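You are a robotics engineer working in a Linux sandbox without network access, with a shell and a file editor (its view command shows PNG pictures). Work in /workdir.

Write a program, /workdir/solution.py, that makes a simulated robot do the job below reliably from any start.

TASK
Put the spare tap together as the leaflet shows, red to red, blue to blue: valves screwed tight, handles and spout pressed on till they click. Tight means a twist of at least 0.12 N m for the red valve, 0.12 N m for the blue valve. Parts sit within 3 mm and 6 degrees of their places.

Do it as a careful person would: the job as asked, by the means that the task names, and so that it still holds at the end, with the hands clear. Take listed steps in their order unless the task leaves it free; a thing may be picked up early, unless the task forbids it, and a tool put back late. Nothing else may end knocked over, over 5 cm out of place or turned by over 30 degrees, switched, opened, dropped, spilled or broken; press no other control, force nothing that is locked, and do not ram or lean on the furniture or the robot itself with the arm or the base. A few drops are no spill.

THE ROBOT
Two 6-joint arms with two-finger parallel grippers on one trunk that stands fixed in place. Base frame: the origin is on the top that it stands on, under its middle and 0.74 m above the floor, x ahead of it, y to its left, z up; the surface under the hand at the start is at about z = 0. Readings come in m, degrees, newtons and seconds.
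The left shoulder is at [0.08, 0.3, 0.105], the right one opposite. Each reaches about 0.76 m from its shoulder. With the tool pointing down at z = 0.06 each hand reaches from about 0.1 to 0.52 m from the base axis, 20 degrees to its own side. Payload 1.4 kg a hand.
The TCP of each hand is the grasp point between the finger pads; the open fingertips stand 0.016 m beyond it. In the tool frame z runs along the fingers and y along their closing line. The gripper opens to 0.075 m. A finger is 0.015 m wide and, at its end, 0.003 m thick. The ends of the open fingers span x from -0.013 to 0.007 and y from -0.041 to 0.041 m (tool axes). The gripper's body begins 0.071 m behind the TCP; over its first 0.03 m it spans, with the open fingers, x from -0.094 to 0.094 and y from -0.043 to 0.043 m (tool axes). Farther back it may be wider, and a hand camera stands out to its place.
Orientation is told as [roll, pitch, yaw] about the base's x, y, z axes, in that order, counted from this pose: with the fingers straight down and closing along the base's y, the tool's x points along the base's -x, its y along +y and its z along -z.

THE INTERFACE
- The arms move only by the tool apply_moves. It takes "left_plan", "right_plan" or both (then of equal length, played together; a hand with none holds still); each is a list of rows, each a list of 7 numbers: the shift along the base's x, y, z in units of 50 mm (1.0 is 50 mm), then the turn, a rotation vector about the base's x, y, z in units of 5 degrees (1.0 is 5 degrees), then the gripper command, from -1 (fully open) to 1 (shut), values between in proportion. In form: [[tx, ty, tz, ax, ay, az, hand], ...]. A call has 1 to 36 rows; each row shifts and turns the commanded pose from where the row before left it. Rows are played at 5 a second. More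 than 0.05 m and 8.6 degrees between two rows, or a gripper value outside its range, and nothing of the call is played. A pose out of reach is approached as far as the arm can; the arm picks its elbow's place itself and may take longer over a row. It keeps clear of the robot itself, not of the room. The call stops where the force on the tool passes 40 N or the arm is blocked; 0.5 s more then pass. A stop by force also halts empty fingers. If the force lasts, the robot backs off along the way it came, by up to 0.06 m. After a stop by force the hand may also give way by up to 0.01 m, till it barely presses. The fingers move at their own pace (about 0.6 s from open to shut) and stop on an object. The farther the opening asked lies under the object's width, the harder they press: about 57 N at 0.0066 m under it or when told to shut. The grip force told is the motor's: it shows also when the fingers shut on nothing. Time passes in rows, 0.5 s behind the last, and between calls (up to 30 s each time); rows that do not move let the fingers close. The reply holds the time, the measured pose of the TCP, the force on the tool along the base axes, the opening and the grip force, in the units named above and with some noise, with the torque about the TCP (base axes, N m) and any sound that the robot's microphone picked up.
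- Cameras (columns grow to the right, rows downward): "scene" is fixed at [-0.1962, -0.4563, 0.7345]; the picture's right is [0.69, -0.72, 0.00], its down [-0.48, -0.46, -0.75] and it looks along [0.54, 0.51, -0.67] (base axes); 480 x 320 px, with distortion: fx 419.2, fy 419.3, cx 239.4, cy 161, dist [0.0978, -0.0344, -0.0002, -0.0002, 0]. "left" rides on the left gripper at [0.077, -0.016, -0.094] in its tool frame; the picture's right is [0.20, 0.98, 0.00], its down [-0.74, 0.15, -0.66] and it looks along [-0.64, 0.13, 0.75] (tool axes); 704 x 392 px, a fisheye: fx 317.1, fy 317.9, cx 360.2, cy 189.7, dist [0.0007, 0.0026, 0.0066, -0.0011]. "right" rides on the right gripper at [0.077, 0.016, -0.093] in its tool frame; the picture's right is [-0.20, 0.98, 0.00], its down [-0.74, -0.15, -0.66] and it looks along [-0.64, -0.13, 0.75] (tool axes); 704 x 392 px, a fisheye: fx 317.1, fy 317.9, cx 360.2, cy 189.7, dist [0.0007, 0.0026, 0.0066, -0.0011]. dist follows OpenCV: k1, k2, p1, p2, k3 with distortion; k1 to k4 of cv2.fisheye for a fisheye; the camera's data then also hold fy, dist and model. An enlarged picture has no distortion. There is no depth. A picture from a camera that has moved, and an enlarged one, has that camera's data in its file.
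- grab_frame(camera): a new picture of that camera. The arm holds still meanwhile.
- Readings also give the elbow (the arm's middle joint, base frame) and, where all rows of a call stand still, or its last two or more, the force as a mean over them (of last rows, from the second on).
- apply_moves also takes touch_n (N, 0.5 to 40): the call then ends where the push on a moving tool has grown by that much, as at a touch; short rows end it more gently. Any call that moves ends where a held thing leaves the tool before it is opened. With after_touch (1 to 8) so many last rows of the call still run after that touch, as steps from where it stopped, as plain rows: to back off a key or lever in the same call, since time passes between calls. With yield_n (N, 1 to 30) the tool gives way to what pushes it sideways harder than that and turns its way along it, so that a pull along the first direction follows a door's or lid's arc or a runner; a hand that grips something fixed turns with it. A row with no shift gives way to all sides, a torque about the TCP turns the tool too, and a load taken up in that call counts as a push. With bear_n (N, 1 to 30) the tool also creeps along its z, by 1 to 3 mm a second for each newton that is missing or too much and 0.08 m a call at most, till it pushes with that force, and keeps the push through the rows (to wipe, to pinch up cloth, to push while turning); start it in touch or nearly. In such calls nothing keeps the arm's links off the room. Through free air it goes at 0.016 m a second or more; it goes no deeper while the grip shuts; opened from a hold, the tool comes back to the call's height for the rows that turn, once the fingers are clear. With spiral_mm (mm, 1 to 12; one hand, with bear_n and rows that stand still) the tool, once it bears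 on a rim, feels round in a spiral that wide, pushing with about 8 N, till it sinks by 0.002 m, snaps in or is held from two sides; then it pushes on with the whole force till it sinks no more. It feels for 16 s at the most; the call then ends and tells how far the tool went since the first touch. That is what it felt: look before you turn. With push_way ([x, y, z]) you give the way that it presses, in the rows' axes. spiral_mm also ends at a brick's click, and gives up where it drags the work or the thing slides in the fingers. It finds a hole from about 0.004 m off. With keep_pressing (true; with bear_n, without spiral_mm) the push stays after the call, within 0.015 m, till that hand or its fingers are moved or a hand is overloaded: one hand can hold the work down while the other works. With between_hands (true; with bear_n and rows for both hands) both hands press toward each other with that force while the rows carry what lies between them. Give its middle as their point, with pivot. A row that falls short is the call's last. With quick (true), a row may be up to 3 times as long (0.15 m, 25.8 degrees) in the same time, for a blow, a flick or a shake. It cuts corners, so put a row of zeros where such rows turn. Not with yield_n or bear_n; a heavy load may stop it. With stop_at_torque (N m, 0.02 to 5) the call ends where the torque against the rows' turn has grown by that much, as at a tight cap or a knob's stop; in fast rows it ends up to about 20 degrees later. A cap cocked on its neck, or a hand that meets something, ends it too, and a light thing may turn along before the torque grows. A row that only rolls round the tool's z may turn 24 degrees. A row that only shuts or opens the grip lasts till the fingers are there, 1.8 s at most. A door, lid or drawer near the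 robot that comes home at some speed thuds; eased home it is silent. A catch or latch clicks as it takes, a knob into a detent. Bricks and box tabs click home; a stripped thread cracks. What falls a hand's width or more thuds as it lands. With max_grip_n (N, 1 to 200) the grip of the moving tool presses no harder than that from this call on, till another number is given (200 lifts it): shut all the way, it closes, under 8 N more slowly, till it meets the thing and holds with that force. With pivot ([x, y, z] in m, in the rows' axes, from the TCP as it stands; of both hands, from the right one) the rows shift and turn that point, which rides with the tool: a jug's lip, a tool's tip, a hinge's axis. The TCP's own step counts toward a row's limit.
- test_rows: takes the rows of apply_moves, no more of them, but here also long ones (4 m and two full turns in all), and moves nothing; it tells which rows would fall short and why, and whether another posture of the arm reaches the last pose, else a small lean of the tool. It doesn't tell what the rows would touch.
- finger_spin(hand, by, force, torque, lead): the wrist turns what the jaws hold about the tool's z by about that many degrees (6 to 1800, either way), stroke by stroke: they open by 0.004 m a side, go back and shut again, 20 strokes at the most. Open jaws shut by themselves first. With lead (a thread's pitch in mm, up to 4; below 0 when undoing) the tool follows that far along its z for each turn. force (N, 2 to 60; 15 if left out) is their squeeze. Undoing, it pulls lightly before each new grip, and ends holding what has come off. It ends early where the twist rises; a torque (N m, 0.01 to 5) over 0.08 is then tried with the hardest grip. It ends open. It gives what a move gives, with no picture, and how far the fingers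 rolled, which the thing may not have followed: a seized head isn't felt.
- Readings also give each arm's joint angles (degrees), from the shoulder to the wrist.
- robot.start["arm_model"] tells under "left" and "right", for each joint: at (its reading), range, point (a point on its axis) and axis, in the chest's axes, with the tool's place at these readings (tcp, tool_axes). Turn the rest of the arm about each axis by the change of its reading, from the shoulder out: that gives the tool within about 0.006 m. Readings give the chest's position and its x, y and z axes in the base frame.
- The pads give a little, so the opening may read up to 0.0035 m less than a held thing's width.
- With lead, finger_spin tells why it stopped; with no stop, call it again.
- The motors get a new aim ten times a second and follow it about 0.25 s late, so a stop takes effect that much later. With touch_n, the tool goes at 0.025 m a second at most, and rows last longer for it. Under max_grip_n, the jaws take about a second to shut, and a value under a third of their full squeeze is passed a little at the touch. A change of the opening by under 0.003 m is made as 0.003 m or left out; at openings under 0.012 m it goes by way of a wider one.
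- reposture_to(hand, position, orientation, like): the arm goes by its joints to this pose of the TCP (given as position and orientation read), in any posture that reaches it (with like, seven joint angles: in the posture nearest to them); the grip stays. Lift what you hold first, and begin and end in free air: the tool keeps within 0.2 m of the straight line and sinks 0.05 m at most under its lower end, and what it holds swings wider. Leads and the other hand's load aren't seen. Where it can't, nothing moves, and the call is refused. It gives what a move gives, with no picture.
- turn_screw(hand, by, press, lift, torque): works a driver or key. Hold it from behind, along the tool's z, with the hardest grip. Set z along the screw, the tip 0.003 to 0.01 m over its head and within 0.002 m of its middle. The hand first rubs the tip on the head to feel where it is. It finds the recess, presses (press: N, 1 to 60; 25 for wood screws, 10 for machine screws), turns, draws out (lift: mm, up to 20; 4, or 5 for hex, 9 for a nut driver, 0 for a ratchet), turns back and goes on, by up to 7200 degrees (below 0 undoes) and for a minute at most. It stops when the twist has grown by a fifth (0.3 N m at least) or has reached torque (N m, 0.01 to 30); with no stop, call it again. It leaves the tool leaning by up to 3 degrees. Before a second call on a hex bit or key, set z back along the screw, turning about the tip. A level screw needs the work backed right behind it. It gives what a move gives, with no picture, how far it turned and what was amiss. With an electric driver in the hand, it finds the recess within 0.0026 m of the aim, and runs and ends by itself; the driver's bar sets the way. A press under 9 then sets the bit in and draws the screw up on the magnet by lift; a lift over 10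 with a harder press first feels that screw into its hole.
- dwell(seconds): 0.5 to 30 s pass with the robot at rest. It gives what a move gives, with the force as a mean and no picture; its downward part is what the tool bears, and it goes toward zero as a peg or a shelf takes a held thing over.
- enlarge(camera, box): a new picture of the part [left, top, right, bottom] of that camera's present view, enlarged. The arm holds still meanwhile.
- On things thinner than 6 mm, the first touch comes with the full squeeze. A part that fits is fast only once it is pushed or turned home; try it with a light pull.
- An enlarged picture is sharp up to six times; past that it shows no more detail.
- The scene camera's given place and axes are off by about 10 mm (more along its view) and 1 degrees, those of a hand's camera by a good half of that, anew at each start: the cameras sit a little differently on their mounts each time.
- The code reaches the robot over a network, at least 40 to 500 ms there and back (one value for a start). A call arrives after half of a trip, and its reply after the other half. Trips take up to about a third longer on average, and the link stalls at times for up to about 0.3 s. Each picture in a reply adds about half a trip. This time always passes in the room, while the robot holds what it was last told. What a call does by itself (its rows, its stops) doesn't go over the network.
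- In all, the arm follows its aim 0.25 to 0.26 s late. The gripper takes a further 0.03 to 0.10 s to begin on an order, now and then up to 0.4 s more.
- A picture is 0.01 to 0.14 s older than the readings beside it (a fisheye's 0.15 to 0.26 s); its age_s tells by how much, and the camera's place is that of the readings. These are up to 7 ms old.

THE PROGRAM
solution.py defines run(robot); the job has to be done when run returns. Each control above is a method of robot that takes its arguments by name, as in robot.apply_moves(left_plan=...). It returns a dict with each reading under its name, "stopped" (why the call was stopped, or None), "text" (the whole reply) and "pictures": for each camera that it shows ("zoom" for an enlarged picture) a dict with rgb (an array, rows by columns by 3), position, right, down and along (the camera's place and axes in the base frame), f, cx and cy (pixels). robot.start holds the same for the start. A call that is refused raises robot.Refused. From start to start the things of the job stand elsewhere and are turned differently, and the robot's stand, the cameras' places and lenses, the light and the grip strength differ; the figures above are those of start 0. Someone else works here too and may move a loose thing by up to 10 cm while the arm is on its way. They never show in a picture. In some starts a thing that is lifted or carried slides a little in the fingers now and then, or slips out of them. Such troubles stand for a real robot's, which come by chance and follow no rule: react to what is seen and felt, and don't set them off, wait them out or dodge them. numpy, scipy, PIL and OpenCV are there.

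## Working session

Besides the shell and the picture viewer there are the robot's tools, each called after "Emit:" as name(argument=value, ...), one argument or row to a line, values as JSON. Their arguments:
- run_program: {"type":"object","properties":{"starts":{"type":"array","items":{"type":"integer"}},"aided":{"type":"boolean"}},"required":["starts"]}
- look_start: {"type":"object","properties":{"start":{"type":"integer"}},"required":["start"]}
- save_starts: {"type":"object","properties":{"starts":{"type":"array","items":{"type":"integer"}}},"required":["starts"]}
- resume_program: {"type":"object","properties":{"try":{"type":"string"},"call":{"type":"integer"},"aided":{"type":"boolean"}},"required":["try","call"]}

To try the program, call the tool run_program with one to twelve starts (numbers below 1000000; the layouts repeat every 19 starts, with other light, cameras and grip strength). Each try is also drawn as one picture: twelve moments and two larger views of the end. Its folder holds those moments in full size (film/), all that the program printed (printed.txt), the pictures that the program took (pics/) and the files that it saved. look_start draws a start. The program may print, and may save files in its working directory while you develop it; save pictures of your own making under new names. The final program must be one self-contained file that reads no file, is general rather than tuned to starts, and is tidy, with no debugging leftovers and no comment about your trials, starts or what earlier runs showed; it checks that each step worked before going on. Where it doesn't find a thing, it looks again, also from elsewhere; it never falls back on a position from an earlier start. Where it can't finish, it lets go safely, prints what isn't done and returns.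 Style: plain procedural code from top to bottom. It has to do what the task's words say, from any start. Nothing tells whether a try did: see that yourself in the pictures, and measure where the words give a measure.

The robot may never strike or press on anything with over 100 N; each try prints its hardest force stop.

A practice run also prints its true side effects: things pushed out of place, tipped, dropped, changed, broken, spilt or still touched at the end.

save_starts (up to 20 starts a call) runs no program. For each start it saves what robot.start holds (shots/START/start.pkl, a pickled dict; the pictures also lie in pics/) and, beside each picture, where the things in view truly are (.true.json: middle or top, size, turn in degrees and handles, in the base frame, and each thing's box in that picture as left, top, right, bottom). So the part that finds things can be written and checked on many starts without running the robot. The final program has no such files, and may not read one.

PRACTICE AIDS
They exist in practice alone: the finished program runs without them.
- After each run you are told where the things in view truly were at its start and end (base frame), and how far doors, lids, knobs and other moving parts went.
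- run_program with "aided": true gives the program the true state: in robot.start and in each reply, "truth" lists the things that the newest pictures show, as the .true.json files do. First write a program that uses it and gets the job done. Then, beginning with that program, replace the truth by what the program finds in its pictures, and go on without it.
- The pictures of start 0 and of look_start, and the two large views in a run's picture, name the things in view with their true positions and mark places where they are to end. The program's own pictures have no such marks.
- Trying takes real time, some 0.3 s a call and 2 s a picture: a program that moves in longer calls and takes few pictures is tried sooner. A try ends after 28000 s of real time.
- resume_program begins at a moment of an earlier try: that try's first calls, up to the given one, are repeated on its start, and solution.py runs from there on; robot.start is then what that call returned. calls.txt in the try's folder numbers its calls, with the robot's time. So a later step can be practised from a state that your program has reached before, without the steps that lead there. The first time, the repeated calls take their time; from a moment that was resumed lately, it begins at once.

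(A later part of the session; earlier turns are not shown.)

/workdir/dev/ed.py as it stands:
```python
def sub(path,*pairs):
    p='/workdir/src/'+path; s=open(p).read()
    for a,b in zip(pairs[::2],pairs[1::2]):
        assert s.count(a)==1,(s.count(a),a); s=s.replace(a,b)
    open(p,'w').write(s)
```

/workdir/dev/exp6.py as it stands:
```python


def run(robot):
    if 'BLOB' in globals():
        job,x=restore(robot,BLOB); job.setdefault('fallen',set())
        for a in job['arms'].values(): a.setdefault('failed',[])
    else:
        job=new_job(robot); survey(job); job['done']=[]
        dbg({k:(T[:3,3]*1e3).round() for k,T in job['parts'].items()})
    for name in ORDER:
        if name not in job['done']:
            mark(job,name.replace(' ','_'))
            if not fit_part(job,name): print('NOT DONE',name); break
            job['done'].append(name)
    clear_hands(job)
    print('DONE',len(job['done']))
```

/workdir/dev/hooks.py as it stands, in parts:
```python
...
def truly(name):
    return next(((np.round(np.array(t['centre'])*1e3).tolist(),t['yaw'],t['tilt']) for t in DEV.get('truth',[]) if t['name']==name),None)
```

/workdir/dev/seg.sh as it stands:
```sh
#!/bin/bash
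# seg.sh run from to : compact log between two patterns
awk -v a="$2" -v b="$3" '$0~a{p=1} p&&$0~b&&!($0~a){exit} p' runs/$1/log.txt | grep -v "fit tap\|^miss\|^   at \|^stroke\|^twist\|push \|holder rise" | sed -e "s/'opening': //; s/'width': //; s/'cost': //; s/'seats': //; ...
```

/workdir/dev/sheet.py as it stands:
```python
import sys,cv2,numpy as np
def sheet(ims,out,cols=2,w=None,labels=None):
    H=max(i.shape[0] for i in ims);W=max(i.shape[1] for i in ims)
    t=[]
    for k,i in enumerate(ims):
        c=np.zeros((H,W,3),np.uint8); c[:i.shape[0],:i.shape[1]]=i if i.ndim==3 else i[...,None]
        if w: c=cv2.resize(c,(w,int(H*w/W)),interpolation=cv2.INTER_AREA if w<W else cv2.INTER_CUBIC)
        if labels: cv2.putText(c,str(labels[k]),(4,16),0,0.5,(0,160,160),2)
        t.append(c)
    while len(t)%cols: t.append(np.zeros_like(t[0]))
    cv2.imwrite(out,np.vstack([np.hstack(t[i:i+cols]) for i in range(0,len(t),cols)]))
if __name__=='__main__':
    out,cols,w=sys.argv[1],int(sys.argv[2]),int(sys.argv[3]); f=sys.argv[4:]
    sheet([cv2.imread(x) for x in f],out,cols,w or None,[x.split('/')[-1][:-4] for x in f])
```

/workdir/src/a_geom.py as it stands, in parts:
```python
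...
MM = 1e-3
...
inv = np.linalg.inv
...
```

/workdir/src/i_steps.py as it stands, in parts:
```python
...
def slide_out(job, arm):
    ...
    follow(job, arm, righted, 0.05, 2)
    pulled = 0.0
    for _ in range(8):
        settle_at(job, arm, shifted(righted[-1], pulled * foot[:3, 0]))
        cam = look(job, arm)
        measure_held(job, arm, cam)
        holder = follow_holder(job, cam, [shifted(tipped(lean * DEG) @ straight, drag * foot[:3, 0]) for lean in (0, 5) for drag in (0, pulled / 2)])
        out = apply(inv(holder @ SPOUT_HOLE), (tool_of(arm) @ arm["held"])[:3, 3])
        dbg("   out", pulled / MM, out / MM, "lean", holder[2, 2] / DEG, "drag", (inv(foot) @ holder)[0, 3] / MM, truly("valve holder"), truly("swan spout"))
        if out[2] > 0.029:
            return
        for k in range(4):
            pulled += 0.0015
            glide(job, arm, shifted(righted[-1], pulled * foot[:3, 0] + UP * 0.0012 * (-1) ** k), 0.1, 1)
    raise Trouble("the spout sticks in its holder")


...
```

```bash
cd /workdir && cat runs/038_start22/log.txt | cut -c1-220
```

```text
toppled [0.72 0.72 0.72 0.72 0.6  0.6 ]
   d001 fit tap q=0.72 n=165 moved [-2.6 -6.1 -2.1  0.2  2.9 -0.9]
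toppled [0.69]
   d002 fit spout q=0.66 n=217 moved [ 0.  0.  0. -0. -0. -0.]
likeliest spout [0.66 0.66 0.65 0.65 0.65 0.52 0.35 0.34 0.31 0.3 ] [ 314.21 -359.57    8.13] [ 0.11  0.97 -0.23]
   d003 fit valve q=0.64 n=126 moved [ 4.   3.8  1.2  4.1 -3.4 27.3]
{'opening': 0.04, 'width': 0.018, 'cost': 0.18333333333333335, 'seats': False, 'score': 0.5, 'hand': 'right', 'to_seat': False} [[ 0.95  0.26 -0.17  0.06]
 [-0.17  0.   -0.98  0.01]
 [-0.25  0.97  0.04  0.13]] [[-0.87 -0.    0.5   0.36]
 [ 0.5  -0.    0.87 -0.44]
 [-0.    1.    0.    0.01]]
   d004 fit spout q=0.53 n=197 moved [-5.7  2.  -2.7  3.  -1.2 -3. ]
   d005 fit spout q=0.56 n=265 moved [ 0.7 -0.3  0.3  0.9  0.6 -0.2]
   d006 fit spout q=0.55 n=202 moved [-0.1 -0.6  0.2  0.2  0.3 -0.2]
   d007 fit spout q=0.55 n=244 moved [ 0.2 -0.2 -0.1 -0.3 -0.4  0.1]
gap 0.0172 0.018 [ 0.8 -0.2  0.6]
== mark gripped call 42 t 123.0
True ([237.0, -418.0, 100.0], 11.0, 104) ([291.0, -359.0, 25.0], -32.0, 101)
   d008 fit spout q=0.57 n=171 moved [-0.4 -0.7  0.6 -0.2  1.5 -1.4]
   d009 fit spout q=0.57 n=202 moved [-1.3 -1.4 -0.8 -0.2  0.  -1. ]
   d010 fit holder q=0.77 n=157 moved [-1.1  6.  -1.2  1.4  0.1  0.2]
slide -14.835470839818209 -11.11124512249978 [  0.89   0.29   8.22  -2.92   3.   -82.32] 29.402265775037545
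   d011 fit spout q=0.59 n=170 moved [-1.9 -3.  -1.9  0.1 -0.1 -0.7]
   d012 fit spout q=0.53 n=214 moved [-0.  -0.2  0.3 -0.   0.2 -0.2]
   d013 fit holder q=0.66 n=153 moved [-0.6  0.7  2.6  0.2 -0.3  0.2]
   out 0.0 [-1.29  2.31  7.07] lean -0.2598005937712993 drag -23.944819140730335 ([215.0, -423.0, 100.0], 11.0, 90) ([285.0, -360.0, 38.0], -75.0, 91)
   d014 fit spout q=0.59 n=180 moved [-1.  -0.3 -0.7  0.9 -1.3  0.7]
   d015 fit spout q=0.55 n=214 moved [ 0.3  0.5  0.5 -0.1  0.1  0.1]
   d016 fit holder q=0.73 n=168 moved [-0.7  0.1  3.   0.2 -0.4  0.1]
   out 6.0 [-0.01 -0.06 10.31] lean -0.38664789056602467 drag -23.30811250890069 ([215.0, -423.0, 100.0], 13.0, 90) ([291.0, -359.0, 38.0], -75.0, 91)
   d017 fit spout q=0.58 n=185 moved [-0.4 -0.2 -0.4 -0.  -0.2  0.4]
   d018 fit spout q=0.55 n=220 moved [ 0.1  0.1  0.3 -0.2  0.2 -0.2]
   d019 fit holder q=0.70 n=161 moved [-1.1 -0.2  3.1  0.4 -0.4  0.1]
   out 11.999999999999998 [ 0.11  0.62 16.4 ] lean -0.3448631288235751 drag -23.26121957130332 ([215.0, -422.0, 100.0], 11.0, 90) ([297.0, -358.0, 39.0], -76.0, 91)
   d020 fit spout q=0.58 n=199 moved [-0.9 -1.5 -0.8  0.4 -0.1 -0. ]
   d021 fit spout q=0.54 n=232 moved [-0.7 -0.9  0.9 -0.5  0.8 -0.4]
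   d022 fit holder q=0.72 n=157 moved [-0.4 -0.4  3.3  0.2 -0.4  0.1]
   out 18.0 [-2.97  4.08 22.8 ] lean -0.4253773716151577 drag -23.025379953133722 ([215.0, -422.0, 100.0], 11.0, 90) ([302.0, -357.0, 39.0], -77.0, 90)
   d023 fit spout q=0.59 n=199 moved [-0.4 -1.1 -1.9 -0.5  0.4 -0.6]
   d024 fit spout q=0.55 n=254 moved [ 0.2 -0.1  0.4  0.3  0.   0. ]
   d025 fit holder q=0.72 n=155 moved [-0.9 -0.   2.8  0.3 -0.3  0.1]
   out 24.000000000000004 [-4.18  3.76 27.8 ] lean -0.33490382723796386 drag -23.557270970067794 ([215.0, -422.0, 100.0], 11.0, 90) ([308.0, -355.0, 38.0], -76.0, 91)
   d026 fit spout q=0.61 n=199 moved [-0.4 -0.5 -0.7 -0.3  0.  -0.2]
   d027 fit spout q=0.55 n=256 moved [0.4 0.6 0.6 0.  0.  0.2]
   d028 fit holder q=0.73 n=151 moved [-0.7  0.3  2.4  0.2 -0.5  0.1]
   out 30.000000000000007 [-3.95  4.37 33.88] lean -0.5115571752228192 drag -23.836171322492785 ([215.0, -422.0, 100.0], 11.0, 90) ([314.0, -354.0, 39.0], -77.0, 90)
   d029 fit spout q=0.63 n=196 moved [ 0.4  1.4 -0.  -0.7 -0.1  0. ]
   d030 fit spout q=0.59 n=246 moved [0.7 0.9 0.9 0.2 0.1 0.4]
```

```bash
cd /workdir; python3 - <<'E'
exec(open('dev/ed.py').read())
sub('i_steps.py',''', "drag", (inv(foot) @ holder)[0, 3] / MM, truly("valve holder"), truly("swan spout"))''',''', "drag", (inv(foot) @ holder)[0, 3] / MM)''')
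E
dev/build.sh dev/exp6.py
```

```text
(no output)
```

Emit:
run_program(
  starts=[3,41,39],
)

```text
start 3: the program ran to its end; ended at 1474 s after 622 calls; force stops 0; side effects: none; picture: runs/039_start3/film.png
truly, at the start (base frame, m): valve shroud middle [0.192, 0.127, 0.014], turned 67.0 degrees; valve shroud middle [0.111, -0.036, 0.014], turned 20.0 degrees; red valve middle [0.187, -0.737, 0.011], turned -68.0 degrees; red cross handle middle [0.1, 0.119, 0.014], turned -46.0 degrees; blue valve middle [0.421, -0.242, 0.013], turned -97.0 degrees; blue cross handle middle [0.355, 0.08, 0.014], turned -10.0 degrees; swan spout middle [0.291, -0.357, 0.025], turned -34.0 degrees; filter spout middle [0.387, 0.348, 0.085], turned -30.0 degrees; hose connector middle [0.32, 0.38, 0.036], turned -90.0 degrees; spout holder middle [0.36, 0.38, 0.013], turned -90.0 degrees; valve holder middle [0.236, -0.415, 0.1], turned 10.0 degrees; flow knob middle [0.23, 0.38, 0.011], turned -90.0 degrees; tap leaflet middle [0.574, -0.103, 0.133], turned -90.0 degrees; filter housing middle [0.425, 0.485, 0.051], turned -90.0 degrees; filter housing middle [0.33, 0.485, 0.051], turned -90.0 degrees; filter housing middle [0.235, 0.485, 0.051], turned -90.0 degrees
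truly, at the end (base frame, m): valve shroud middle [0.29, -0.042, 0.09], turned 39.0 degrees; valve shroud middle [0.29, -0.199, 0.09], turned -37.0 degrees; red cross handle middle [0.29, -0.042, 0.12], turned 90.0 degrees; blue cross handle middle [0.29, -0.198, 0.12], turned -1.0 degrees; swan spout middle [0.241, -0.12, 0.145], turned -90.0 degrees; valve holder middle [0.224, -0.427, 0.1], turned 12.0 degrees; filter spout middle [0.387, 0.348, 0.085], turned -30.0 degrees; hose connector middle [0.32, 0.38, 0.036], turned -90.0 degrees; flow knob middle [0.23, 0.38, 0.011], turned -90.0 degrees; spout holder middle [0.36, 0.38, 0.013], turned -90.0 degrees
#39 red valve: no camera gets near enough
#58 red valve: no camera gets near enough
#62 red valve: no camera gets near enough
#62 red valve: no camera gets near enough
#324 blue shroud: the blue shroud isn't where it was
#333 blue shroud: the blue shroud isn't where it was
#622 DONE 7

start 41: the program ran to its end; ended at 1693 s after 811 calls; force stops 0; side effects: none; picture: runs/039_start41/film.png
truly, at the start (base frame, m): valve shroud middle [0.192, 0.127, 0.014], turned 67.0 degrees; valve shroud middle [0.111, -0.036, 0.014], turned 20.0 degrees; red valve middle [0.187, -0.737, 0.011], turned -68.0 degrees; red cross handle middle [0.1, 0.119, 0.014], turned -46.0 degrees; blue valve middle [0.421, -0.242, 0.013], turned -97.0 degrees; blue cross handle middle [0.355, 0.08, 0.014], turned -10.0 degrees; swan spout middle [0.291, -0.357, 0.025], turned -34.0 degrees; filter spout middle [0.387, 0.348, 0.085], turned -30.0 degrees; hose connector middle [0.32, 0.38, 0.036], turned -90.0 degrees; spout holder middle [0.36, 0.38, 0.013], turned -90.0 degrees; valve holder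 middle [0.236, -0.415, 0.1], turned 10.0 degrees; flow knob middle [0.23, 0.38, 0.011], turned -90.0 degrees; tap leaflet middle [0.574, -0.103, 0.133], turned -90.0 degrees; filter housing middle [0.425, 0.485, 0.051], turned -90.0 degrees; filter housing middle [0.33, 0.485, 0.051], turned -90.0 degrees; filter housing middle [0.235, 0.485, 0.051], turned -90.0 degrees
truly, at the end (base frame, m): valve shroud middle [0.289, -0.198, 0.09], turned 10.0 degrees; valve shroud middle [0.291, -0.042, 0.09], turned -71.0 degrees; red cross handle middle [0.29, -0.042, 0.12], turned 90.0 degrees; blue cross handle middle [0.29, -0.198, 0.12], turned 0.0 degrees; swan spout middle [0.242, -0.119, 0.145], turned -92.0 degrees; valve holder middle [0.218, -0.431, 0.1], turned 14.0 degrees; filter spout middle [0.387, 0.348, 0.085], turned -30.0 degrees; flow knob middle [0.23, 0.38, 0.011], turned -90.0 degrees; spout holder middle [0.36, 0.38, 0.013], turned -90.0 degrees; filter housing middle [0.425, 0.485, 0.051], turned -90.0 degrees
#39 red valve: no camera gets near enough
#43 red valve: no camera gets near enough
#43 red valve: no camera gets near enough
#66 red valve: no camera gets near enough
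#66 red valve: no camera gets near enough
#582 spout: the spout can't be lined up with its place
#611 spout: the right arm was stopped on its way: stopped in row 7 (right hand): the held thing left the tool; the commanded pose is now the measured one
#668 spout: no hand can get at the spout
#682 spout: no hand can get at the spout
#695 spout: no hand can get at the spout
#811 DONE 7

start 39: the program ran to its end; ended at 919 s after 385 calls; force stops 0; side effects: none; picture: runs/039_start39/film.png
truly, at the start (base frame, m): valve shroud middle [0.229, 0.424, 0.014], turned 11.0 degrees; red valve middle [0.389, -0.229, 0.013], turned 84.0 degrees; red cross handle middle [0.071, 0.148, 0.014], turned -144.0 degrees; blue valve middle [0.228, -0.217, 0.011], turned -5.0 degrees; blue cross handle middle [0.3, 0.31, 0.014], turned -42.0 degrees; swan spout middle [0.234, -0.157, 0.089], turned -88.0 degrees; valve holder middle [0.293, -0.225, 0.014], turned -84.0 degrees; filter spout middle [0.337, 0.498, 0.085], turned -30.0 degrees; spout holder middle [0.31, 0.53, 0.013], turned -90.0 degrees; hose connector middle [0.27, 0.53, 0.036], turned -90.0 degrees; tap leaflet middle [0.539, 0.025, 0.133], turned -90.0 degrees; flow knob middle [0.18, 0.53, 0.011], turned -90.0 degrees; filter housing middle [0.375, 0.635, 0.051], turned -90.0 degrees; filter housing middle [0.28, 0.635, 0.051], turned -90.0 degrees; filter housing middle [0.185, 0.635, 0.051], turned -90.0 degrees
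truly, at the end (base frame, m): valve shroud middle [0.142, 0.243, 0.014], turned -32.0 degrees; valve shroud middle [0.24, 0.109, 0.09], turned -47.0 degrees; red valve middle [0.24, 0.108, 0.091], turned -48.0 degrees; red cross handle middle [0.071, 0.148, 0.014], turned -144.0 degrees; blue valve middle [0.24, -0.048, 0.091], turned 159.0 degrees; blue cross handle middle [0.3, 0.31, 0.014], turned -42.0 degrees; swan spout middle [0.234, -0.157, 0.089], turned -88.0 degrees; filter spout middle [0.337, 0.498, 0.085], turned -30.0 degrees; hose connector middle [0.27, 0.53, 0.036], turned -90.0 degrees; spout holder middle [0.31, 0.53, 0.013], turned -90.0 degrees; flow knob middle [0.18, 0.53, 0.011], turned -90.0 degrees; valve holder middle [0.293, -0.225, 0.014], turned -84.0 degrees; filter housing middle [0.28, 0.635, 0.051], turned -90.0 degrees; filter housing middle [0.185, 0.635, 0.051], turned -90.0 degrees; filter housing middle [0.375, 0.635, 0.051], turned -90.0 degrees
#321 blue shroud: the blue shroud isn't where it was
#330 blue shroud: the blue shroud isn't where it was
#339 blue shroud: the blue shroud isn't where it was
#348 blue shroud: the blue shroud isn't where it was
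#357 blue shroud: the blue shroud isn't where it was
#366 blue shroud: the blue shroud isn't where it was
#375 blue shroud: the blue shroud isn't where it was
#384 blue shroud: the blue shroud isn't where it was
#384 NOT DONE blue shroud
#385 DONE 3
```

```bash
cd /workdir; dev/seg.sh 039_start39 "mark blue_shroud" "#348" 190 | head -70; ls runs/039_start39/*.jpg | tail -20
```

```text
== mark blue_shroud call 302 t 710.7
 d107 shroud q=0.26 n=63 [-13.1 -10.2 0.9 0.2 0.1 -0.2]
 d108 shroud q=0.29 n=65 [ -3.4 -11. 0.8 0.3 0.5 -1.7]
 d109 shroud q=0.27 n=66 [ -4.9 -11.5 -1.1 1. -0.4 -0. ]
 d111 shroud q=0.31 n=322 [ 0. 0. 0. -0. -0. -0.]
likeliest blue shroud [0.31 0.23 0.17 0.17 0.17 0.17 0.17 0.16 0.16 0.16 0.15 0.14] [ 45.58 185.42 -3.22] [-1. -0. 0.09]
 d112 shroud q=0.57 n=509 [ 0. 0. -0. 0. -0. -0.]
likeliest blue shroud [0.57 0.48 0.48 0.48 0.45 0.39 0.39 0.23 0.23 0.21 0.21 0.18] [232.94 513.59 37.46] [-1. 0. -0.01]
 d113 handle q=0.46 n=125 [-0.5 2. -4.3 0.4 -0.3 -4.2]
blue shroud {0.06, 0.03, 0.0, False, -0.18, 'left', 'to_seat': False} [0.71 0. 0.71] [0.21 0.43 0.02]
 d114 shroud q=0.39 n=163 [-4.4 3.3 -0.7 0.1 -3.4 -0.4]
 d115 shroud q=0.18 n=605 [-0.7 -0. 2.5 0. -0.2 -0.4]
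!! blue shroud: the blue shroud isn't where it was
 d116 shroud q=0.60 n=142 [ 0.7 5. -0.8 0. -0.2 0.7]
 d117 shroud q=0.60 n=142 [ 0.7 5. -1.7 0. -0.2 0.7]
 d118 shroud q=0.55 n=624 [-0.2 0. -0.2 -0. 0.1 -0.4]
 d119 handle q=0.48 n=116 [ 1.1 1.5 -2.9 0.2 0.1 -3.8]
blue shroud {0.06, 0.03, 0.0, False, -0.36, 'left', 'to_seat': False} [0.71 0. 0.71] [0.21 0.43 0.02]
 d120 shroud q=0.35 n=164 [-4.1 -1.6 0.6 0.1 -3.6 -0.7]
 d121 shroud q=0.20 n=590 [-0.4 0.1 0.4 -0. -0. -0.2]
!! blue shroud: the blue shroud isn't where it was
 d122 shroud q=0.61 n=138 [ 0.4 -0.6 -2.3 -0. 0.1 0.1]
 d123 shroud q=0.61 n=138 [ 0.4 -0.6 -3.1 -0. 0.1 0. ]
 d124 shroud q=0.57 n=634 [-0.1 0.3 2.7 -0. 0.1 -0.2]
 d125 handle q=0.48 n=116 [-0.2 -1.6 -3.4 0.4 0.1 -3.9]
blue shroud {0.06, 0.03, 0.0, False, -0.70, 'left', 'to_seat': False} [0.71 0. 0.71] [0.21 0.43 0.02]
 d126 shroud q=0.35 n=162 [-3.9 -0.6 -4.4 0.1 -3.3 -0.3]
 d127 shroud q=0.19 n=588 [-0.2 0.2 -0.5 0. -0.2 -0.4]
!! blue shroud: the blue shroud isn't where it was
 d128 shroud q=0.60 n=138 [ 0.7 -0.3 -3. -0. 0. 0.2]
 d129 shroud q=0.61 n=138 [ 0.7 -0.3 -5.3 -0. 0. 0.1]
 d130 shroud q=0.58 n=637 [-0.1 0.4 4.8 -0. 0.1 -0.2]
 d131 handle q=0.48 n=116 [ 0. 1.2 -2.5 0.3 0.1 -4. ]
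blue shroud {0.06, 0.03, 0.0, False, -1.22, 'left', 'to_seat': False} [0.71 0. 0.71] [0.21 0.43 0.02]
 d132 shroud q=0.36 n=163 [-5. -0.4 -0.3 0.1 -3.7 -0.9]
 d133 shroud q=0.19 n=597 [-0.5 -0.1 1.4 -0. 0. -0.3]
!! blue shroud: the blue shroud isn't where it was
 d134 shroud q=0.63 n=141 [ 0.1 -0.6 -2.5 -0. 0.2 0.3]
 d135 shroud q=0.62 n=140 [ 0.1 -0.6 -3.2 -0. 0.3 0.3]
 d136 shroud q=0.60 n=634 [-0.2 0.1 2.4 -0. 0.1 -0.3]
 d137 handle q=0.48 n=116 [ 0.1 -0.8 -2.6 -0. 0.1 -3.8]
blue shroud {0.06, 0.03, 0.0, False, -1.73, 'left', 'to_seat': False} [0.71 0. 0.71] [0.21 0.43 0.02]
 d138 shroud q=0.36 n=162 [-4.3 -0.2 -3.3 0.1 -3.7 -0.8]
 d139 shroud q=0.19 n=589 [-0.3 0.2 0. 0. -0.1 -0.3]
!! blue shroud: the blue shroud isn't where it was
 d140 shroud q=0.60 n=138 [-0.1 0.5 -2.9 0. -0.4 0.4]
 d141 shroud q=0.61 n=137 [-0.1 0.3 -5.3 0. -0.4 0.4]
 d142 shroud q=0.58 n=645 [-0. 0.3 6. -0. 0.1 -0.4]
 d143 handle q=0.48 n=116 [ 0.1 0.1 -3.1 0.1 0.3 -3.9]
blue shroud {0.06, 0.03, 0.0, False, -2.21, 'left', 'to_seat': False} [0.71 0. 0.71] [0.21 0.43 0.02]
 d144 shroud q=0.37 n=162 [-3.9 -1. -1.4 0.1 -3.6 -0.7]
 d145 shroud q=0.19 n=594 [-0.7 0.3 2.4 0. -0.1 0.1]
!! blue shroud: the blue shroud isn't where it was
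 d146 shroud q=0.60 n=142 [ 0.4 -0.5 -1.1 -0. 0. 0.3]
 d147 shroud q=0.61 n=142 [ 0.4 -0.5 -1.7 -0. 0. 0.3]
 d148 shroud q=0.60 n=633 [-0.2 0.1 1.4 -0. 0.1 -0.4]
 d149 handle q=0.46 n=115 [ 0.2 -0.3 -3.6 0.1 0.3 -4.1]
blue shroud {0.06, 0.03, 0.0, False, -2.68, 'left', 'to_seat': False} [0.71 0. 0.71] [0.21 0.43 0.02]
 d150 shroud q=0.36 n=162 [-4.7 -0.2 -0.8 0.1 -3.7 -0.4]
 d151 shroud q=0.19 n=590 [-0.2 0.4 -0.1 0. -0.1 -0.1]
!! blue shroud: the blue shroud isn't where it was
 d152 shroud q=0.61 n=142 [-0. 0.1 -0.8 0. -0.3 0.2]
 d153 shroud q=0.60 n=142 [-0. 0.2 -1.1 0. -0.3 0.2]
 d154 shroud q=0.57 n=637 [-0.1 0.3 1.6 -0. 0.1 -0.1]
 d155 handle q=0.47 n=116 [-0.2 1.2 -2.3 0.4 -0.1 -3.5]
blue shroud {0.06, 0.03, 0.0, False, -3.16, 'left', 'to_seat': False} [0.71 0. 0.71] [0.21 0.43 0.02]
 d156 shroud q=0.36 n=162 [-4.6 -1.3 -1.4 0.1 -3.7 -1.1]
 d157 shroud q=0.18 n=592 [-0.5 0.3 1. 0. -0.2 0.2]
!! blue shroud: the blue shroud isn't where it was
!! NOT DONE blue shroud
runs/039_start39/d138_354_shroud.jpg
runs/039_start39/d139_355_shroud.jpg
runs/039_start39/d140_359_shroud.jpg
runs/039_start39/d141_359_shroud.jpg
runs/039_start39/d142_360_shroud.jpg
runs/039_start39/d143_360_handle.jpg
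runs/039_start39/d144_363_shroud.jpg
runs/039_start39/d145_364_shroud.jpg
runs/039_start39/d146_368_shroud.jpg
runs/039_start39/d147_368_shroud.jpg
runs/039_start39/d148_369_shroud.jpg
runs/039_start39/d149_369_handle.jpg
runs/039_start39/d150_372_shroud.jpg
runs/039_start39/d151_373_shroud.jpg
runs/039_start39/d152_377_shroud.jpg
runs/039_start39/d153_377_shroud.jpg
runs/039_start39/d154_378_shroud.jpg
runs/039_start39/d155_378_handle.jpg
runs/039_start39/d156_381_shroud.jpg
runs/039_start39/d157_382_shroud.jpg
```

```bash
cd /workdir && R=runs/039_start39; python3 dev/sheet.py v/a.jpg 4 480 $R/d107* $R/d111* $R/d112* $R/d114* $R/d115* $R/d116* $R/d118* $R/d113*; head -12 $R/log.txt | cut -c1-300
```

```text
{'spout': array([ 282., -150.,   28.]), 'red valve': array([ 379., -253.,   15.]), 'blue valve': array([ 222., -184.,   15.]), 'red handle': array([ 62., 148.,   0.]), 'blue handle': array([288., 315.,  -0.]), 'red shroud': array([216., 426.,   0.]), 'blue shroud': array([ 71., 167.,  -0.])}
== mark red_valve call 16 t 23.3
   d001 fit tap q=0.76 n=223 moved [ 2.4 -1.1  0.7  0.1  0.2 -0.6]
   d002 fit valve q=0.72 n=197 moved [ 0.9 -3.7 -1.7 -5.7 -1.8 26.1]
   d003 fit valve q=0.72 n=197 moved [ 0.9  0.8 -0.5 -5.7 -1.9 26.4]
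   d004 fit valve q=0.72 n=197 moved [ 1.1 -3.7 -1.7 -5.8 -1.8 27.1]
   d005 fit valve q=0.68 n=696 moved [-1.2  0.5 -0.5  0.3  0.1  3. ]
   d006 fit valve q=0.64 n=129 moved [ 3.4 -3.   0.2 -2.8  1.6 -0.7]
red valve {'opening': 0.044, 'width': 0.022, 'cost': 0.20979803849251305, 'seats': True, 'score': 1.790201961507487, 'hand': 'right', 'to_seat': True} [-0.94  0.   -0.34] [0.23 0.11 0.06]
   d007 fit valve q=0.71 n=252 moved [ 4.8  3.4 -2.9 -0.7 -1.4 31.6]
   d008 fit valve q=0.67 n=677 moved [-1.4  1.3  0.3 -0.2 -0.1  0.8]
   d009 fit valve q=0.71 n=281 moved [ 1.1 -1.9 -1.   0.7  1.2 32.1]
```

View /workdir/v/a.jpg

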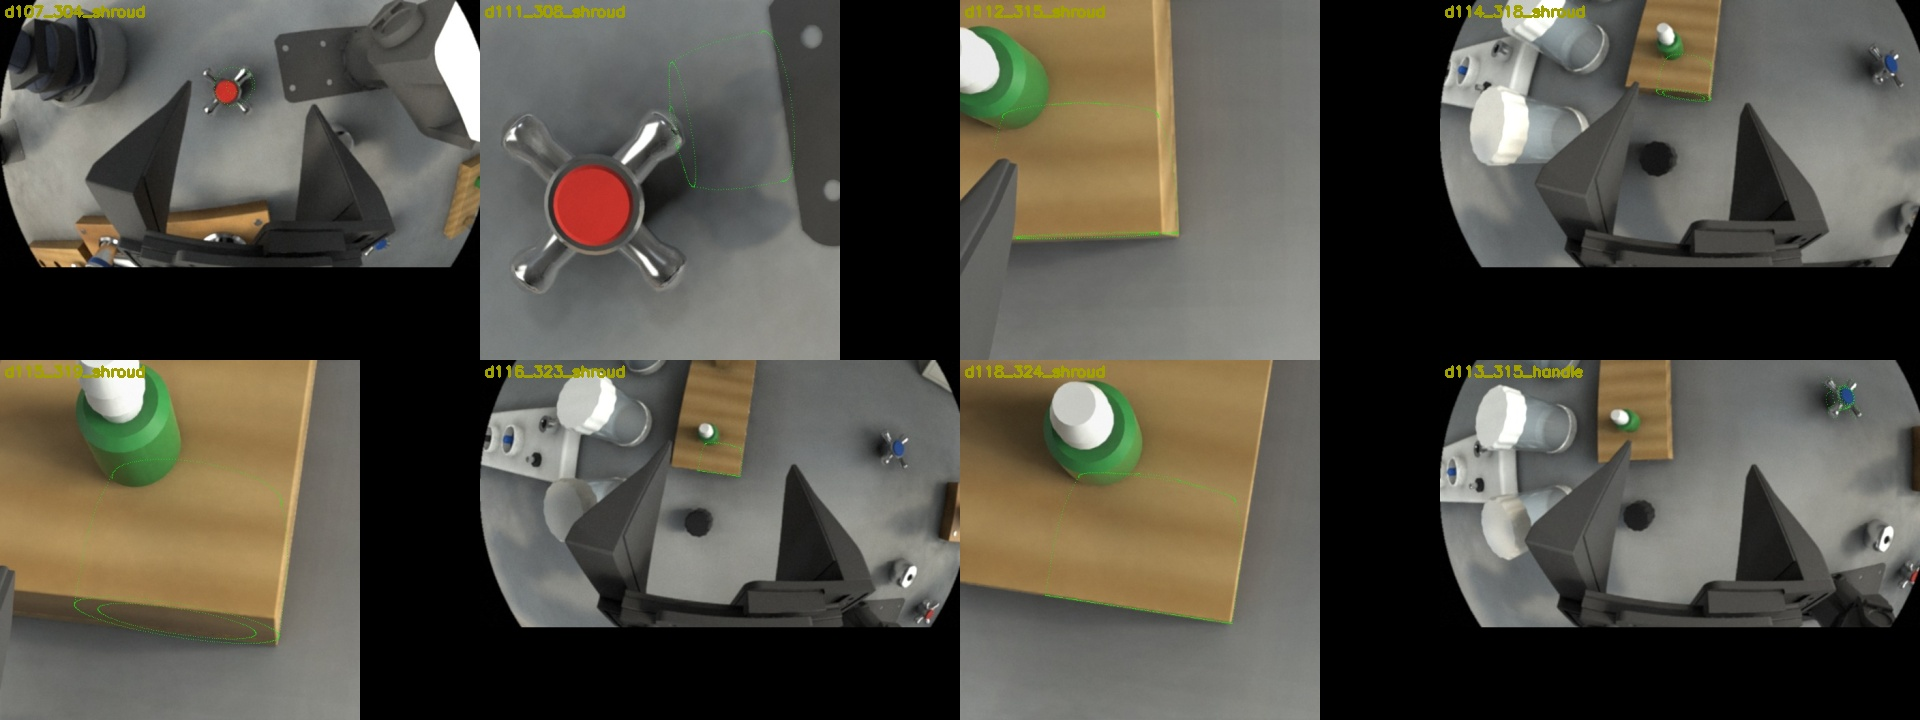

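```bash
cd /workdir && sed -n 1,127p src/f_find.py
```

```text
# ---------------------------------------------------------------- finding the loose things

def tint(cam, colour):
    """How much each pixel looks like brass, red or blue, from 0 to 1."""
    if colour not in cam:
        red, yellow = cam["red"], cam["yellow"]
        value = {"brass": (yellow - 0.5) / 0.25, "red": (red - 0.3 - 0.5 * np.maximum(yellow, 0)) / 0.25,
                 "blue": (-yellow - 0.4 * red - 0.12) / 0.25}[colour]
        cam[colour] = np.clip(value, 0, 1) * ~cam["blind"]
    return cam[colour]


def blobs(cam, mask, z, smallest, largest):
    """Middles at height z of the patches in a mask whose area (square mm) is within the limits."""
    _, _, stats, middles = cv2.connectedComponentsWithStats((mask & ~cam["hidden"]).astype(np.uint8))
    X = on_level(cam, middles[1:], z)
    area = stats[1:, cv2.CC_STAT_AREA] * (norm(X - cam["T"][:3, 3], axis=1) / cam["f"][0] / MM) ** 2
    return [p for p in X[(area > smallest) & (area < largest)] if on_free_table(cam, p)]


def on_free_table(cam, p):
    u, v = np.clip(project(cam, p).round().astype(int), 0, np.array(cam["hidden"].shape[::-1]) - 1)
    return (GRID[0] < p[:2]).all() and (p[:2] < GRID[1]).all() and unit(p - cam["T"][:3, 3])[2] < -0.35 \
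        and not cam["taken"][v, u]


def mark_taken(job, cam):
    """Notes the pixels in which no loose part is to be expected: the leaflet and the robot's feet."""
    cam["taken"] = np.zeros(cam["hidden"].shape, bool)
    if "leaflet" in job["things"]:
        cam["taken"] |= model_mask(cam, LEAFLET, job["things"]["leaflet"], 0)
    cam["taken"] |= model_mask(cam, [lathe((0, 0, 0), [(55, 0), (55, 70)]), lathe((0, 0, 0), [(25, 0), (25, 400)])], np.eye(4))
    for hand in HANDS:
        cam["taken"] |= model_mask(cam, [box((0, 0, 0), (42, 105, 3)), box((0, 0, 60), (42, 45, 60))], frame(arm_base(hand)))


def on_its_side(x, y, yaw, lean=6 * DEG):
    """A valve that lies with its middle at x, y and its stem toward yaw."""
    return flat(x, y, yaw, 0.012) @ frame(R=about(1, 90 * DEG + lean)) @ frame([0, 0, -0.031])


def on_table(T, z=0.0):
    return flat(*T[:2, 3], yaw_of(T), z)


def valves_in(cam):
    body = [(0, y, z) for y in (-6, 0, 6) for z in (9, 16, 23, 30)] + [(0, 0, z) for z in range(41, 61, 3)]
    beside = [(0, y, z) for y in (-9, 9) for z in (46, 52, 58)] + [(0, y, z) for y in (-17, 17) for z in (8, 28)]
    points = np.array(body + beside + [(0, 0, -6), (0, 0, 68)]) * MM
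    weights = np.r_[np.ones(len(body)), -np.ones(len(beside) + 2)] / len(body)
    marks = np.array([(x, y, z) for x in (-6, 0) for y in (-6, 0, 6) for z in (1, 3, 36)]) * MM
    shifts, yaws = np.arange(-14, 15, 2) * MM, np.arange(0, 360, 10) * DEG
    brass = cv2.morphologyEx((tint(cam, "brass") > 0.5).astype(np.uint8), cv2.MORPH_CLOSE, np.ones((3, 3))) > 0
    found = []
    for p in blobs(cam, brass, 0.012, 150, 1500):
        T = on_its_side(*np.meshgrid(p[0] + shifts, p[1] + shifts, yaws)).reshape(-1, 4, 4)
        score = sample(tint(cam, "brass"), project(cam, apply(T, points))) @ weights
        at_marks = project(cam, apply(T, marks))
        marked = {colour: sample(tint(cam, colour), at_marks).mean(1) for colour in COLOURS}
        k = (score + 0.5 * np.maximum(*marked.values())).argmax()
        colour = max(COLOURS, key=lambda c: marked[c][k])
        if score[k] > 0.45:
            found.append({"T": T[k], "colour": colour, "score": score[k] * min(1.0, 0.2 + 4 * marked[colour][k])})
    return found


def handles_in(cam):
    found = []
    for colour in COLOURS:
        for p in blobs(cam, tint(cam, colour) > 0.5, 0.026, 90, 480):
            around = project(cam, p + 0.016 * about(2, np.arange(0, 360, 15) * DEG)[..., 0])
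            if sample(tint(cam, "brass") + tint(cam, colour), around).mean() < 0.06:
                score, T = max((slide(cam, HANDLE, flat(*p[:2], yaw), 2) for yaw in np.arange(0, 90, 9) * DEG),
                               key=lambda pair: pair[0])
                found.append({"T": on_table(T), "colour": colour, "score": 0.4 + score})
    return found


def shrouds_in(cam):
    """Looks for the dark hole in a shroud's top, with bare grey table round about."""
    circle = about(2, np.arange(0, 360, 22.5) * DEG)[..., 0]
    width = int(0.016 * cam["f"][0] / max(cam["T"][2, 3] - 0.027, 0.05)) | 1
    light = cv2.GaussianBlur(cam["light"], (0, 0), width / 14)
    hollow = cv2.morphologyEx(light, cv2.MORPH_BLACKHAT, cv2.getStructuringElement(cv2.MORPH_ELLIPSE, (width, width)))
    v, u = np.nonzero((hollow > 0.25) & (light == cv2.erode(light, np.ones((5, 5)))) & ~cam["hidden"])
    steps = np.arange(-3, 4) * MM
    nearby = np.stack(np.meshgrid(steps, steps, 0), -1).reshape(-1, 1, 3)
    found = []
    for p in on_level(cam, np.c_[u, v], 0.027):
        if not on_free_table(cam, p):
            continue
        hole, top = (sample(cam["light"], project(cam, p + nearby + r * circle)) for r in (0.003, 0.008))
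        contrast = np.percentile(top, 30, axis=1) - hole.mean(1)
        p = p + nearby[contrast.argmax(), 0]
        around = project(cam, np.vstack([p + r * circle for r in (0.011, 0.03, 0.04)]))
        light, red, yellow = (sample(cam[name], around) for name in ("light", "red", "yellow"))
        grey = (np.abs(red) < 0.12) & (np.abs(yellow) < 0.15)
        even = np.abs(light[16:] - np.median(light[16:])) < 0.25
        if contrast.max() > 0.2 and grey[:16].mean() > 0.7 and (grey[16:] & even).mean() > 0.5:
            score, T = slide(cam, SHROUD, flat(*p[:2]), 2)
            found.append({"T": flat(*p[:2]), "colour": None, "score": min(contrast.max(), 0.6) + score})
    return [one for one in found if one is max((other for other in found if apart(one["T"], other["T"]) < 0.02),
                                               key=lambda other: other["score"])]


FINDERS = {"valve": valves_in, "handle": handles_in, "shroud": shrouds_in}
MIDDLES = {"valve": frame([0, 0, 0.031]), "handle": frame([0, 0, 0.014]), "shroud": frame([0, 0, 0.014]),
           "spout": frame([0.04, 0, 0.07])}
COLOURS = ("red", "blue")


def agreed(job, cams, kind):
    """The things of one kind on which the pictures agree, the surest first."""
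    seen = [{**one, "at": one["T"] @ MIDDLES[kind]} for cam in cams for one in FINDERS[kind](cam)]
    seen = [one for one in seen if room_to(fixtures(job), one["at"][None, :3, 3], 0.0) > 0]
    found = []
    while seen:
        best = max(seen, key=lambda one: one["score"])
        same = [one for one in seen if apart(one["at"], best["at"]) < 0.025]
        seen = [one for one in seen if apart(one["at"], best["at"]) >= 0.025]
        views = sum(shows(cam, project(cam, best["at"][:3, 3] + 0.02 * np.r_[np.eye(3), -np.eye(3)])).all()
                    and on_free_table(cam, best["at"][:3, 3]) for cam in cams)
        votes = sum(one["score"] for one in same if one["colour"] == best["colour"])
        middle = np.average([one["at"][:3, 3] for one in same], 0, [one["score"] ** 2 for one in same])
        found.append({**best, "T": shifted(best["T"], middle - best["at"][:3, 3]),
                      "score": votes / (max(views, len(same)) + 1) ** 0.7})
    return sorted(found, key=lambda one: -one["score"])
```

```bash
cd /workdir && dev/seg.sh 039_start3 "toppled" "mark lined_red_valve" 170 | head -60; echo ......; dev/seg.sh 039_start3 "mark blue_shroud" "mark lined_blue_shroud" 170 | head -50
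```

```text
toppled [0.68 0.68 0.68 0.59 0.59 0.59]
{'spout': array([ 232., -407., 31.]), 'blue valve': array([ 422., -196., 15.]), 'red handle': array([ 88., 122., 0.]), 'blue handle': array([344., 93., 0.]), 'red shroud'
== mark red_valve call 16 t 22.4
!! red valve: no camera gets near enough
 d001 valve q=0.14 n=571 [ 0. 0. -0. 0. -0. -0.]
likeliest red valve [0.14 0.14 0.14 0.13 0.13 0.12 0.11 0.11 0.11 0.1 0.1 0.1 ] [268.84 363.39 16.19] [-0.99 -0.02 -0.12]
 d003 valve q=0.28 n=463 [-0. 0. -0. 0. -0. -0.]
likeliest red valve [0.28 0.28 0.25 0.25 0.25 0.24 0.22 0.21 0.21 0.17 0.17 0.17] [205.74 386.88 20.64] [-0.1 -0.04 0.99]
!! red valve: no camera gets near enough
!! red valve: no camera gets near enough
!! red valve: no camera gets near enough
 d005 valve q=0.64 n=193 [-7.1 2.3 0.2 -5.4 3.2 -3.7]
 d006 valve q=0.66 n=202 [-7.7 2.4 -0.1 -0.8 7.6 56.2]
 d007 valve q=0.64 n=799 [ 0.9 -2.2 -0.4 -0.9 -0.8 2.6]
red valve {0.04, 0.02, 0.12, True, 1.42, 'right', 'to_seat': True} [-0.91 0. -0.42] [ 0.28 -0.03 0.06]
 d008 valve q=0.68 n=235 [ 1.4 3.1 -1.1 -0.1 0.6 1.1]
 d009 valve q=0.62 n=669 [ 1.2 0.3 0.1 0.2 0. -0.8]
 d010 valve q=0.66 n=270 [-2.1 -0.9 -2.2 -0. -1.3 -0.3]
 d011 valve q=0.63 n=693 [ 1.3 0.3 0.4 0.4 -0.6 0. ]
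gap 0.02 0.02 [ 1.4 -1.4 2.2]
 d012 valve q=0.63 n=235 [ 4.7 -6.3 -0.1 0.6 -0.2 40.8]
 d013 valve q=0.63 n=611 [-1. 1.4 0.2 0.2 0.7 0.6]
 d015 valve q=0.65 n=233 [ 2.8 -0.9 0. 0.2 -0.2 1. ]
 d016 valve q=0.69 n=651 [-1.9 0.6 0. -0.2 0.3 -0. ]
 d018 valve q=0.66 n=233 [ 2.1 -0.7 0. 0.3 -0.4 0.6]
 d019 valve q=0.70 n=657 [-1.9 0.6 -0. -0.3 0.4 0.2]
 d021 valve q=0.65 n=233 [ 2.1 -0.7 0. 0.1 -0.3 0.9]
 d022 valve q=0.69 n=658 [-2. 0.6 -0. -0.2 0.4 -0.2]
......
== mark blue_shroud call 315 t 818.6
 d079 shroud q=0.44 n=79 [-0.2 2.5 0.9 -0.1 0.3 3.8]
 d080 shroud q=0.45 n=70 [-0. -1.1 0.7 -0.1 0.3 3.5]
 d081 shroud q=0.46 n=79 [-0.1 -1.1 0.8 -0.2 0.6 -9. ]
 d082 shroud q=0.58 n=369 [ 0.7 -0. 2.1 0.7 -0.3 1.4]
 d083 handle q=0.49 n=96 [ 1.9 4.7 0.8 -0.1 0.1 0.9]
blue shroud {0.06, 0.03, 0.08, True, 1.50, 'right', 'to_seat': True} [ 0.17 0. -0.98] [ 0.29 -0.19 0.08]
 d084 shroud q=0.43 n=103 [ 0.8 -0. -12.1 0.9 1.9 1.7]
 d085 shroud q=0.29 n=389 [ 2.5 0.7 -4.6 0.4 0.2 0.3]
!! blue shroud: the blue shroud isn't where it was
 d086 shroud q=0.40 n=80 [-0.2 -1.5 -2.7 0.3 -0. -1.8]
 d087 shroud q=0.39 n=79 [-0.9 0.6 -0.9 0.6 0.2 -0. ]
 d088 shroud q=0.40 n=79 [-0.1 -1.6 -3.4 1. 0.1 2.6]
 d089 shroud q=0.57 n=377 [ 0.8 0.5 3.8 -1.1 -0.1 0.4]
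 d090 handle q=0.51 n=123 [ 4.6 4.5 0.4 -0.5 -0.2 0.4]
blue shroud {0.06, 0.03, 0.08, True, 1.50, 'right', 'to_seat': True} [ 0.17 0. -0.98] [ 0.29 -0.19 0.08]
 d091 shroud q=0.41 n=104 [ 0.2 1. -11.5 -0.3 1.2 0.3]
 d092 shroud q=0.29 n=404 [ 0.5 0.2 2. -0.6 -0.9 0.6]
!! blue shroud: the blue shroud isn't where it was
 d093 shroud q=0.40 n=79 [-0.8 -0.4 -1.7 0.3 -0. -4. ]
 d094 shroud q=0.40 n=79 [-0.8 0.4 0.5 0.4 0.3 0.4]
 d095 shroud q=0.41 n=80 [-0.8 -0.4 -2.3 0.2 0.6 4.4]
 d096 shroud q=0.56 n=374 [ 0.9 0.5 2.5 -0.2 -0.6 2.2]
 d097 handle q=0.50 n=123 [-0. 1. -0.7 -0.4 -0.4 0.6]
blue shroud {0.06, 0.03, 0.08, True, 1.50, 'right', 'to_seat': True} [ 0.17 0. -0.98] [ 0.29 -0.19 0.08]
 d098 shroud q=0.52 n=109 [-1.2 1.4 1.3 -0.3 -0.1 1.4]
 d099 shroud q=0.64 n=405 [ 0.7 -0.3 -1.6 0.3 0. 0.9]
 d100 shroud q=0.54 n=123 [ 0.3 -0.1 -0.2 0.3 -0.9 -0.6]
 d101 shroud q=0.69 n=431 [ 0.2 -0. 0.2 -0.1 0.8 2.3]
gap 0.03 0.03 [ 0.4 -0.8 -0.1]
 d102 shroud q=0.51 n=96 [ 0.2 -0.6 -0.2 -0.3 -0.8 -3. ]
 d103 shroud q=0.60 n=328 [-0. 0.3 1.3 0.6 0.5 2.1]
 d105 shroud q=0.64 n=97 [-0.6 -0.4 0.7 0.6 0.5 -6.4]
 d106 shroud q=0.70 n=324 [ 0.4 0.4 -0.4 -0.5 -0.4 2.3]
 d108 shroud q=0.63 n=97 [-0.4 -0.4 0.3 0.8 0.4 -1.3]
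 d109 shroud q=0.65 n=322 [ 0.4 0.4 -0.4 -0.8 -0.3 2.1]
 d111 shroud q=0.63 n=97 [-0.5 -0.4 0.5 0.9 0.4 -0.5]
 d112 shroud q=0.65 n=322 [ 0.5 0.4 -0.5 -0.9 -0.3 3.2]
 d114 shroud q=0.67 n=98 [-0.2 -0.4 -0. 0.7 1.3 -2.1]
 d115 shroud q=0.71 n=325 [ 0.2 0.3 0. -0.5 -1.3 -2.5]
```

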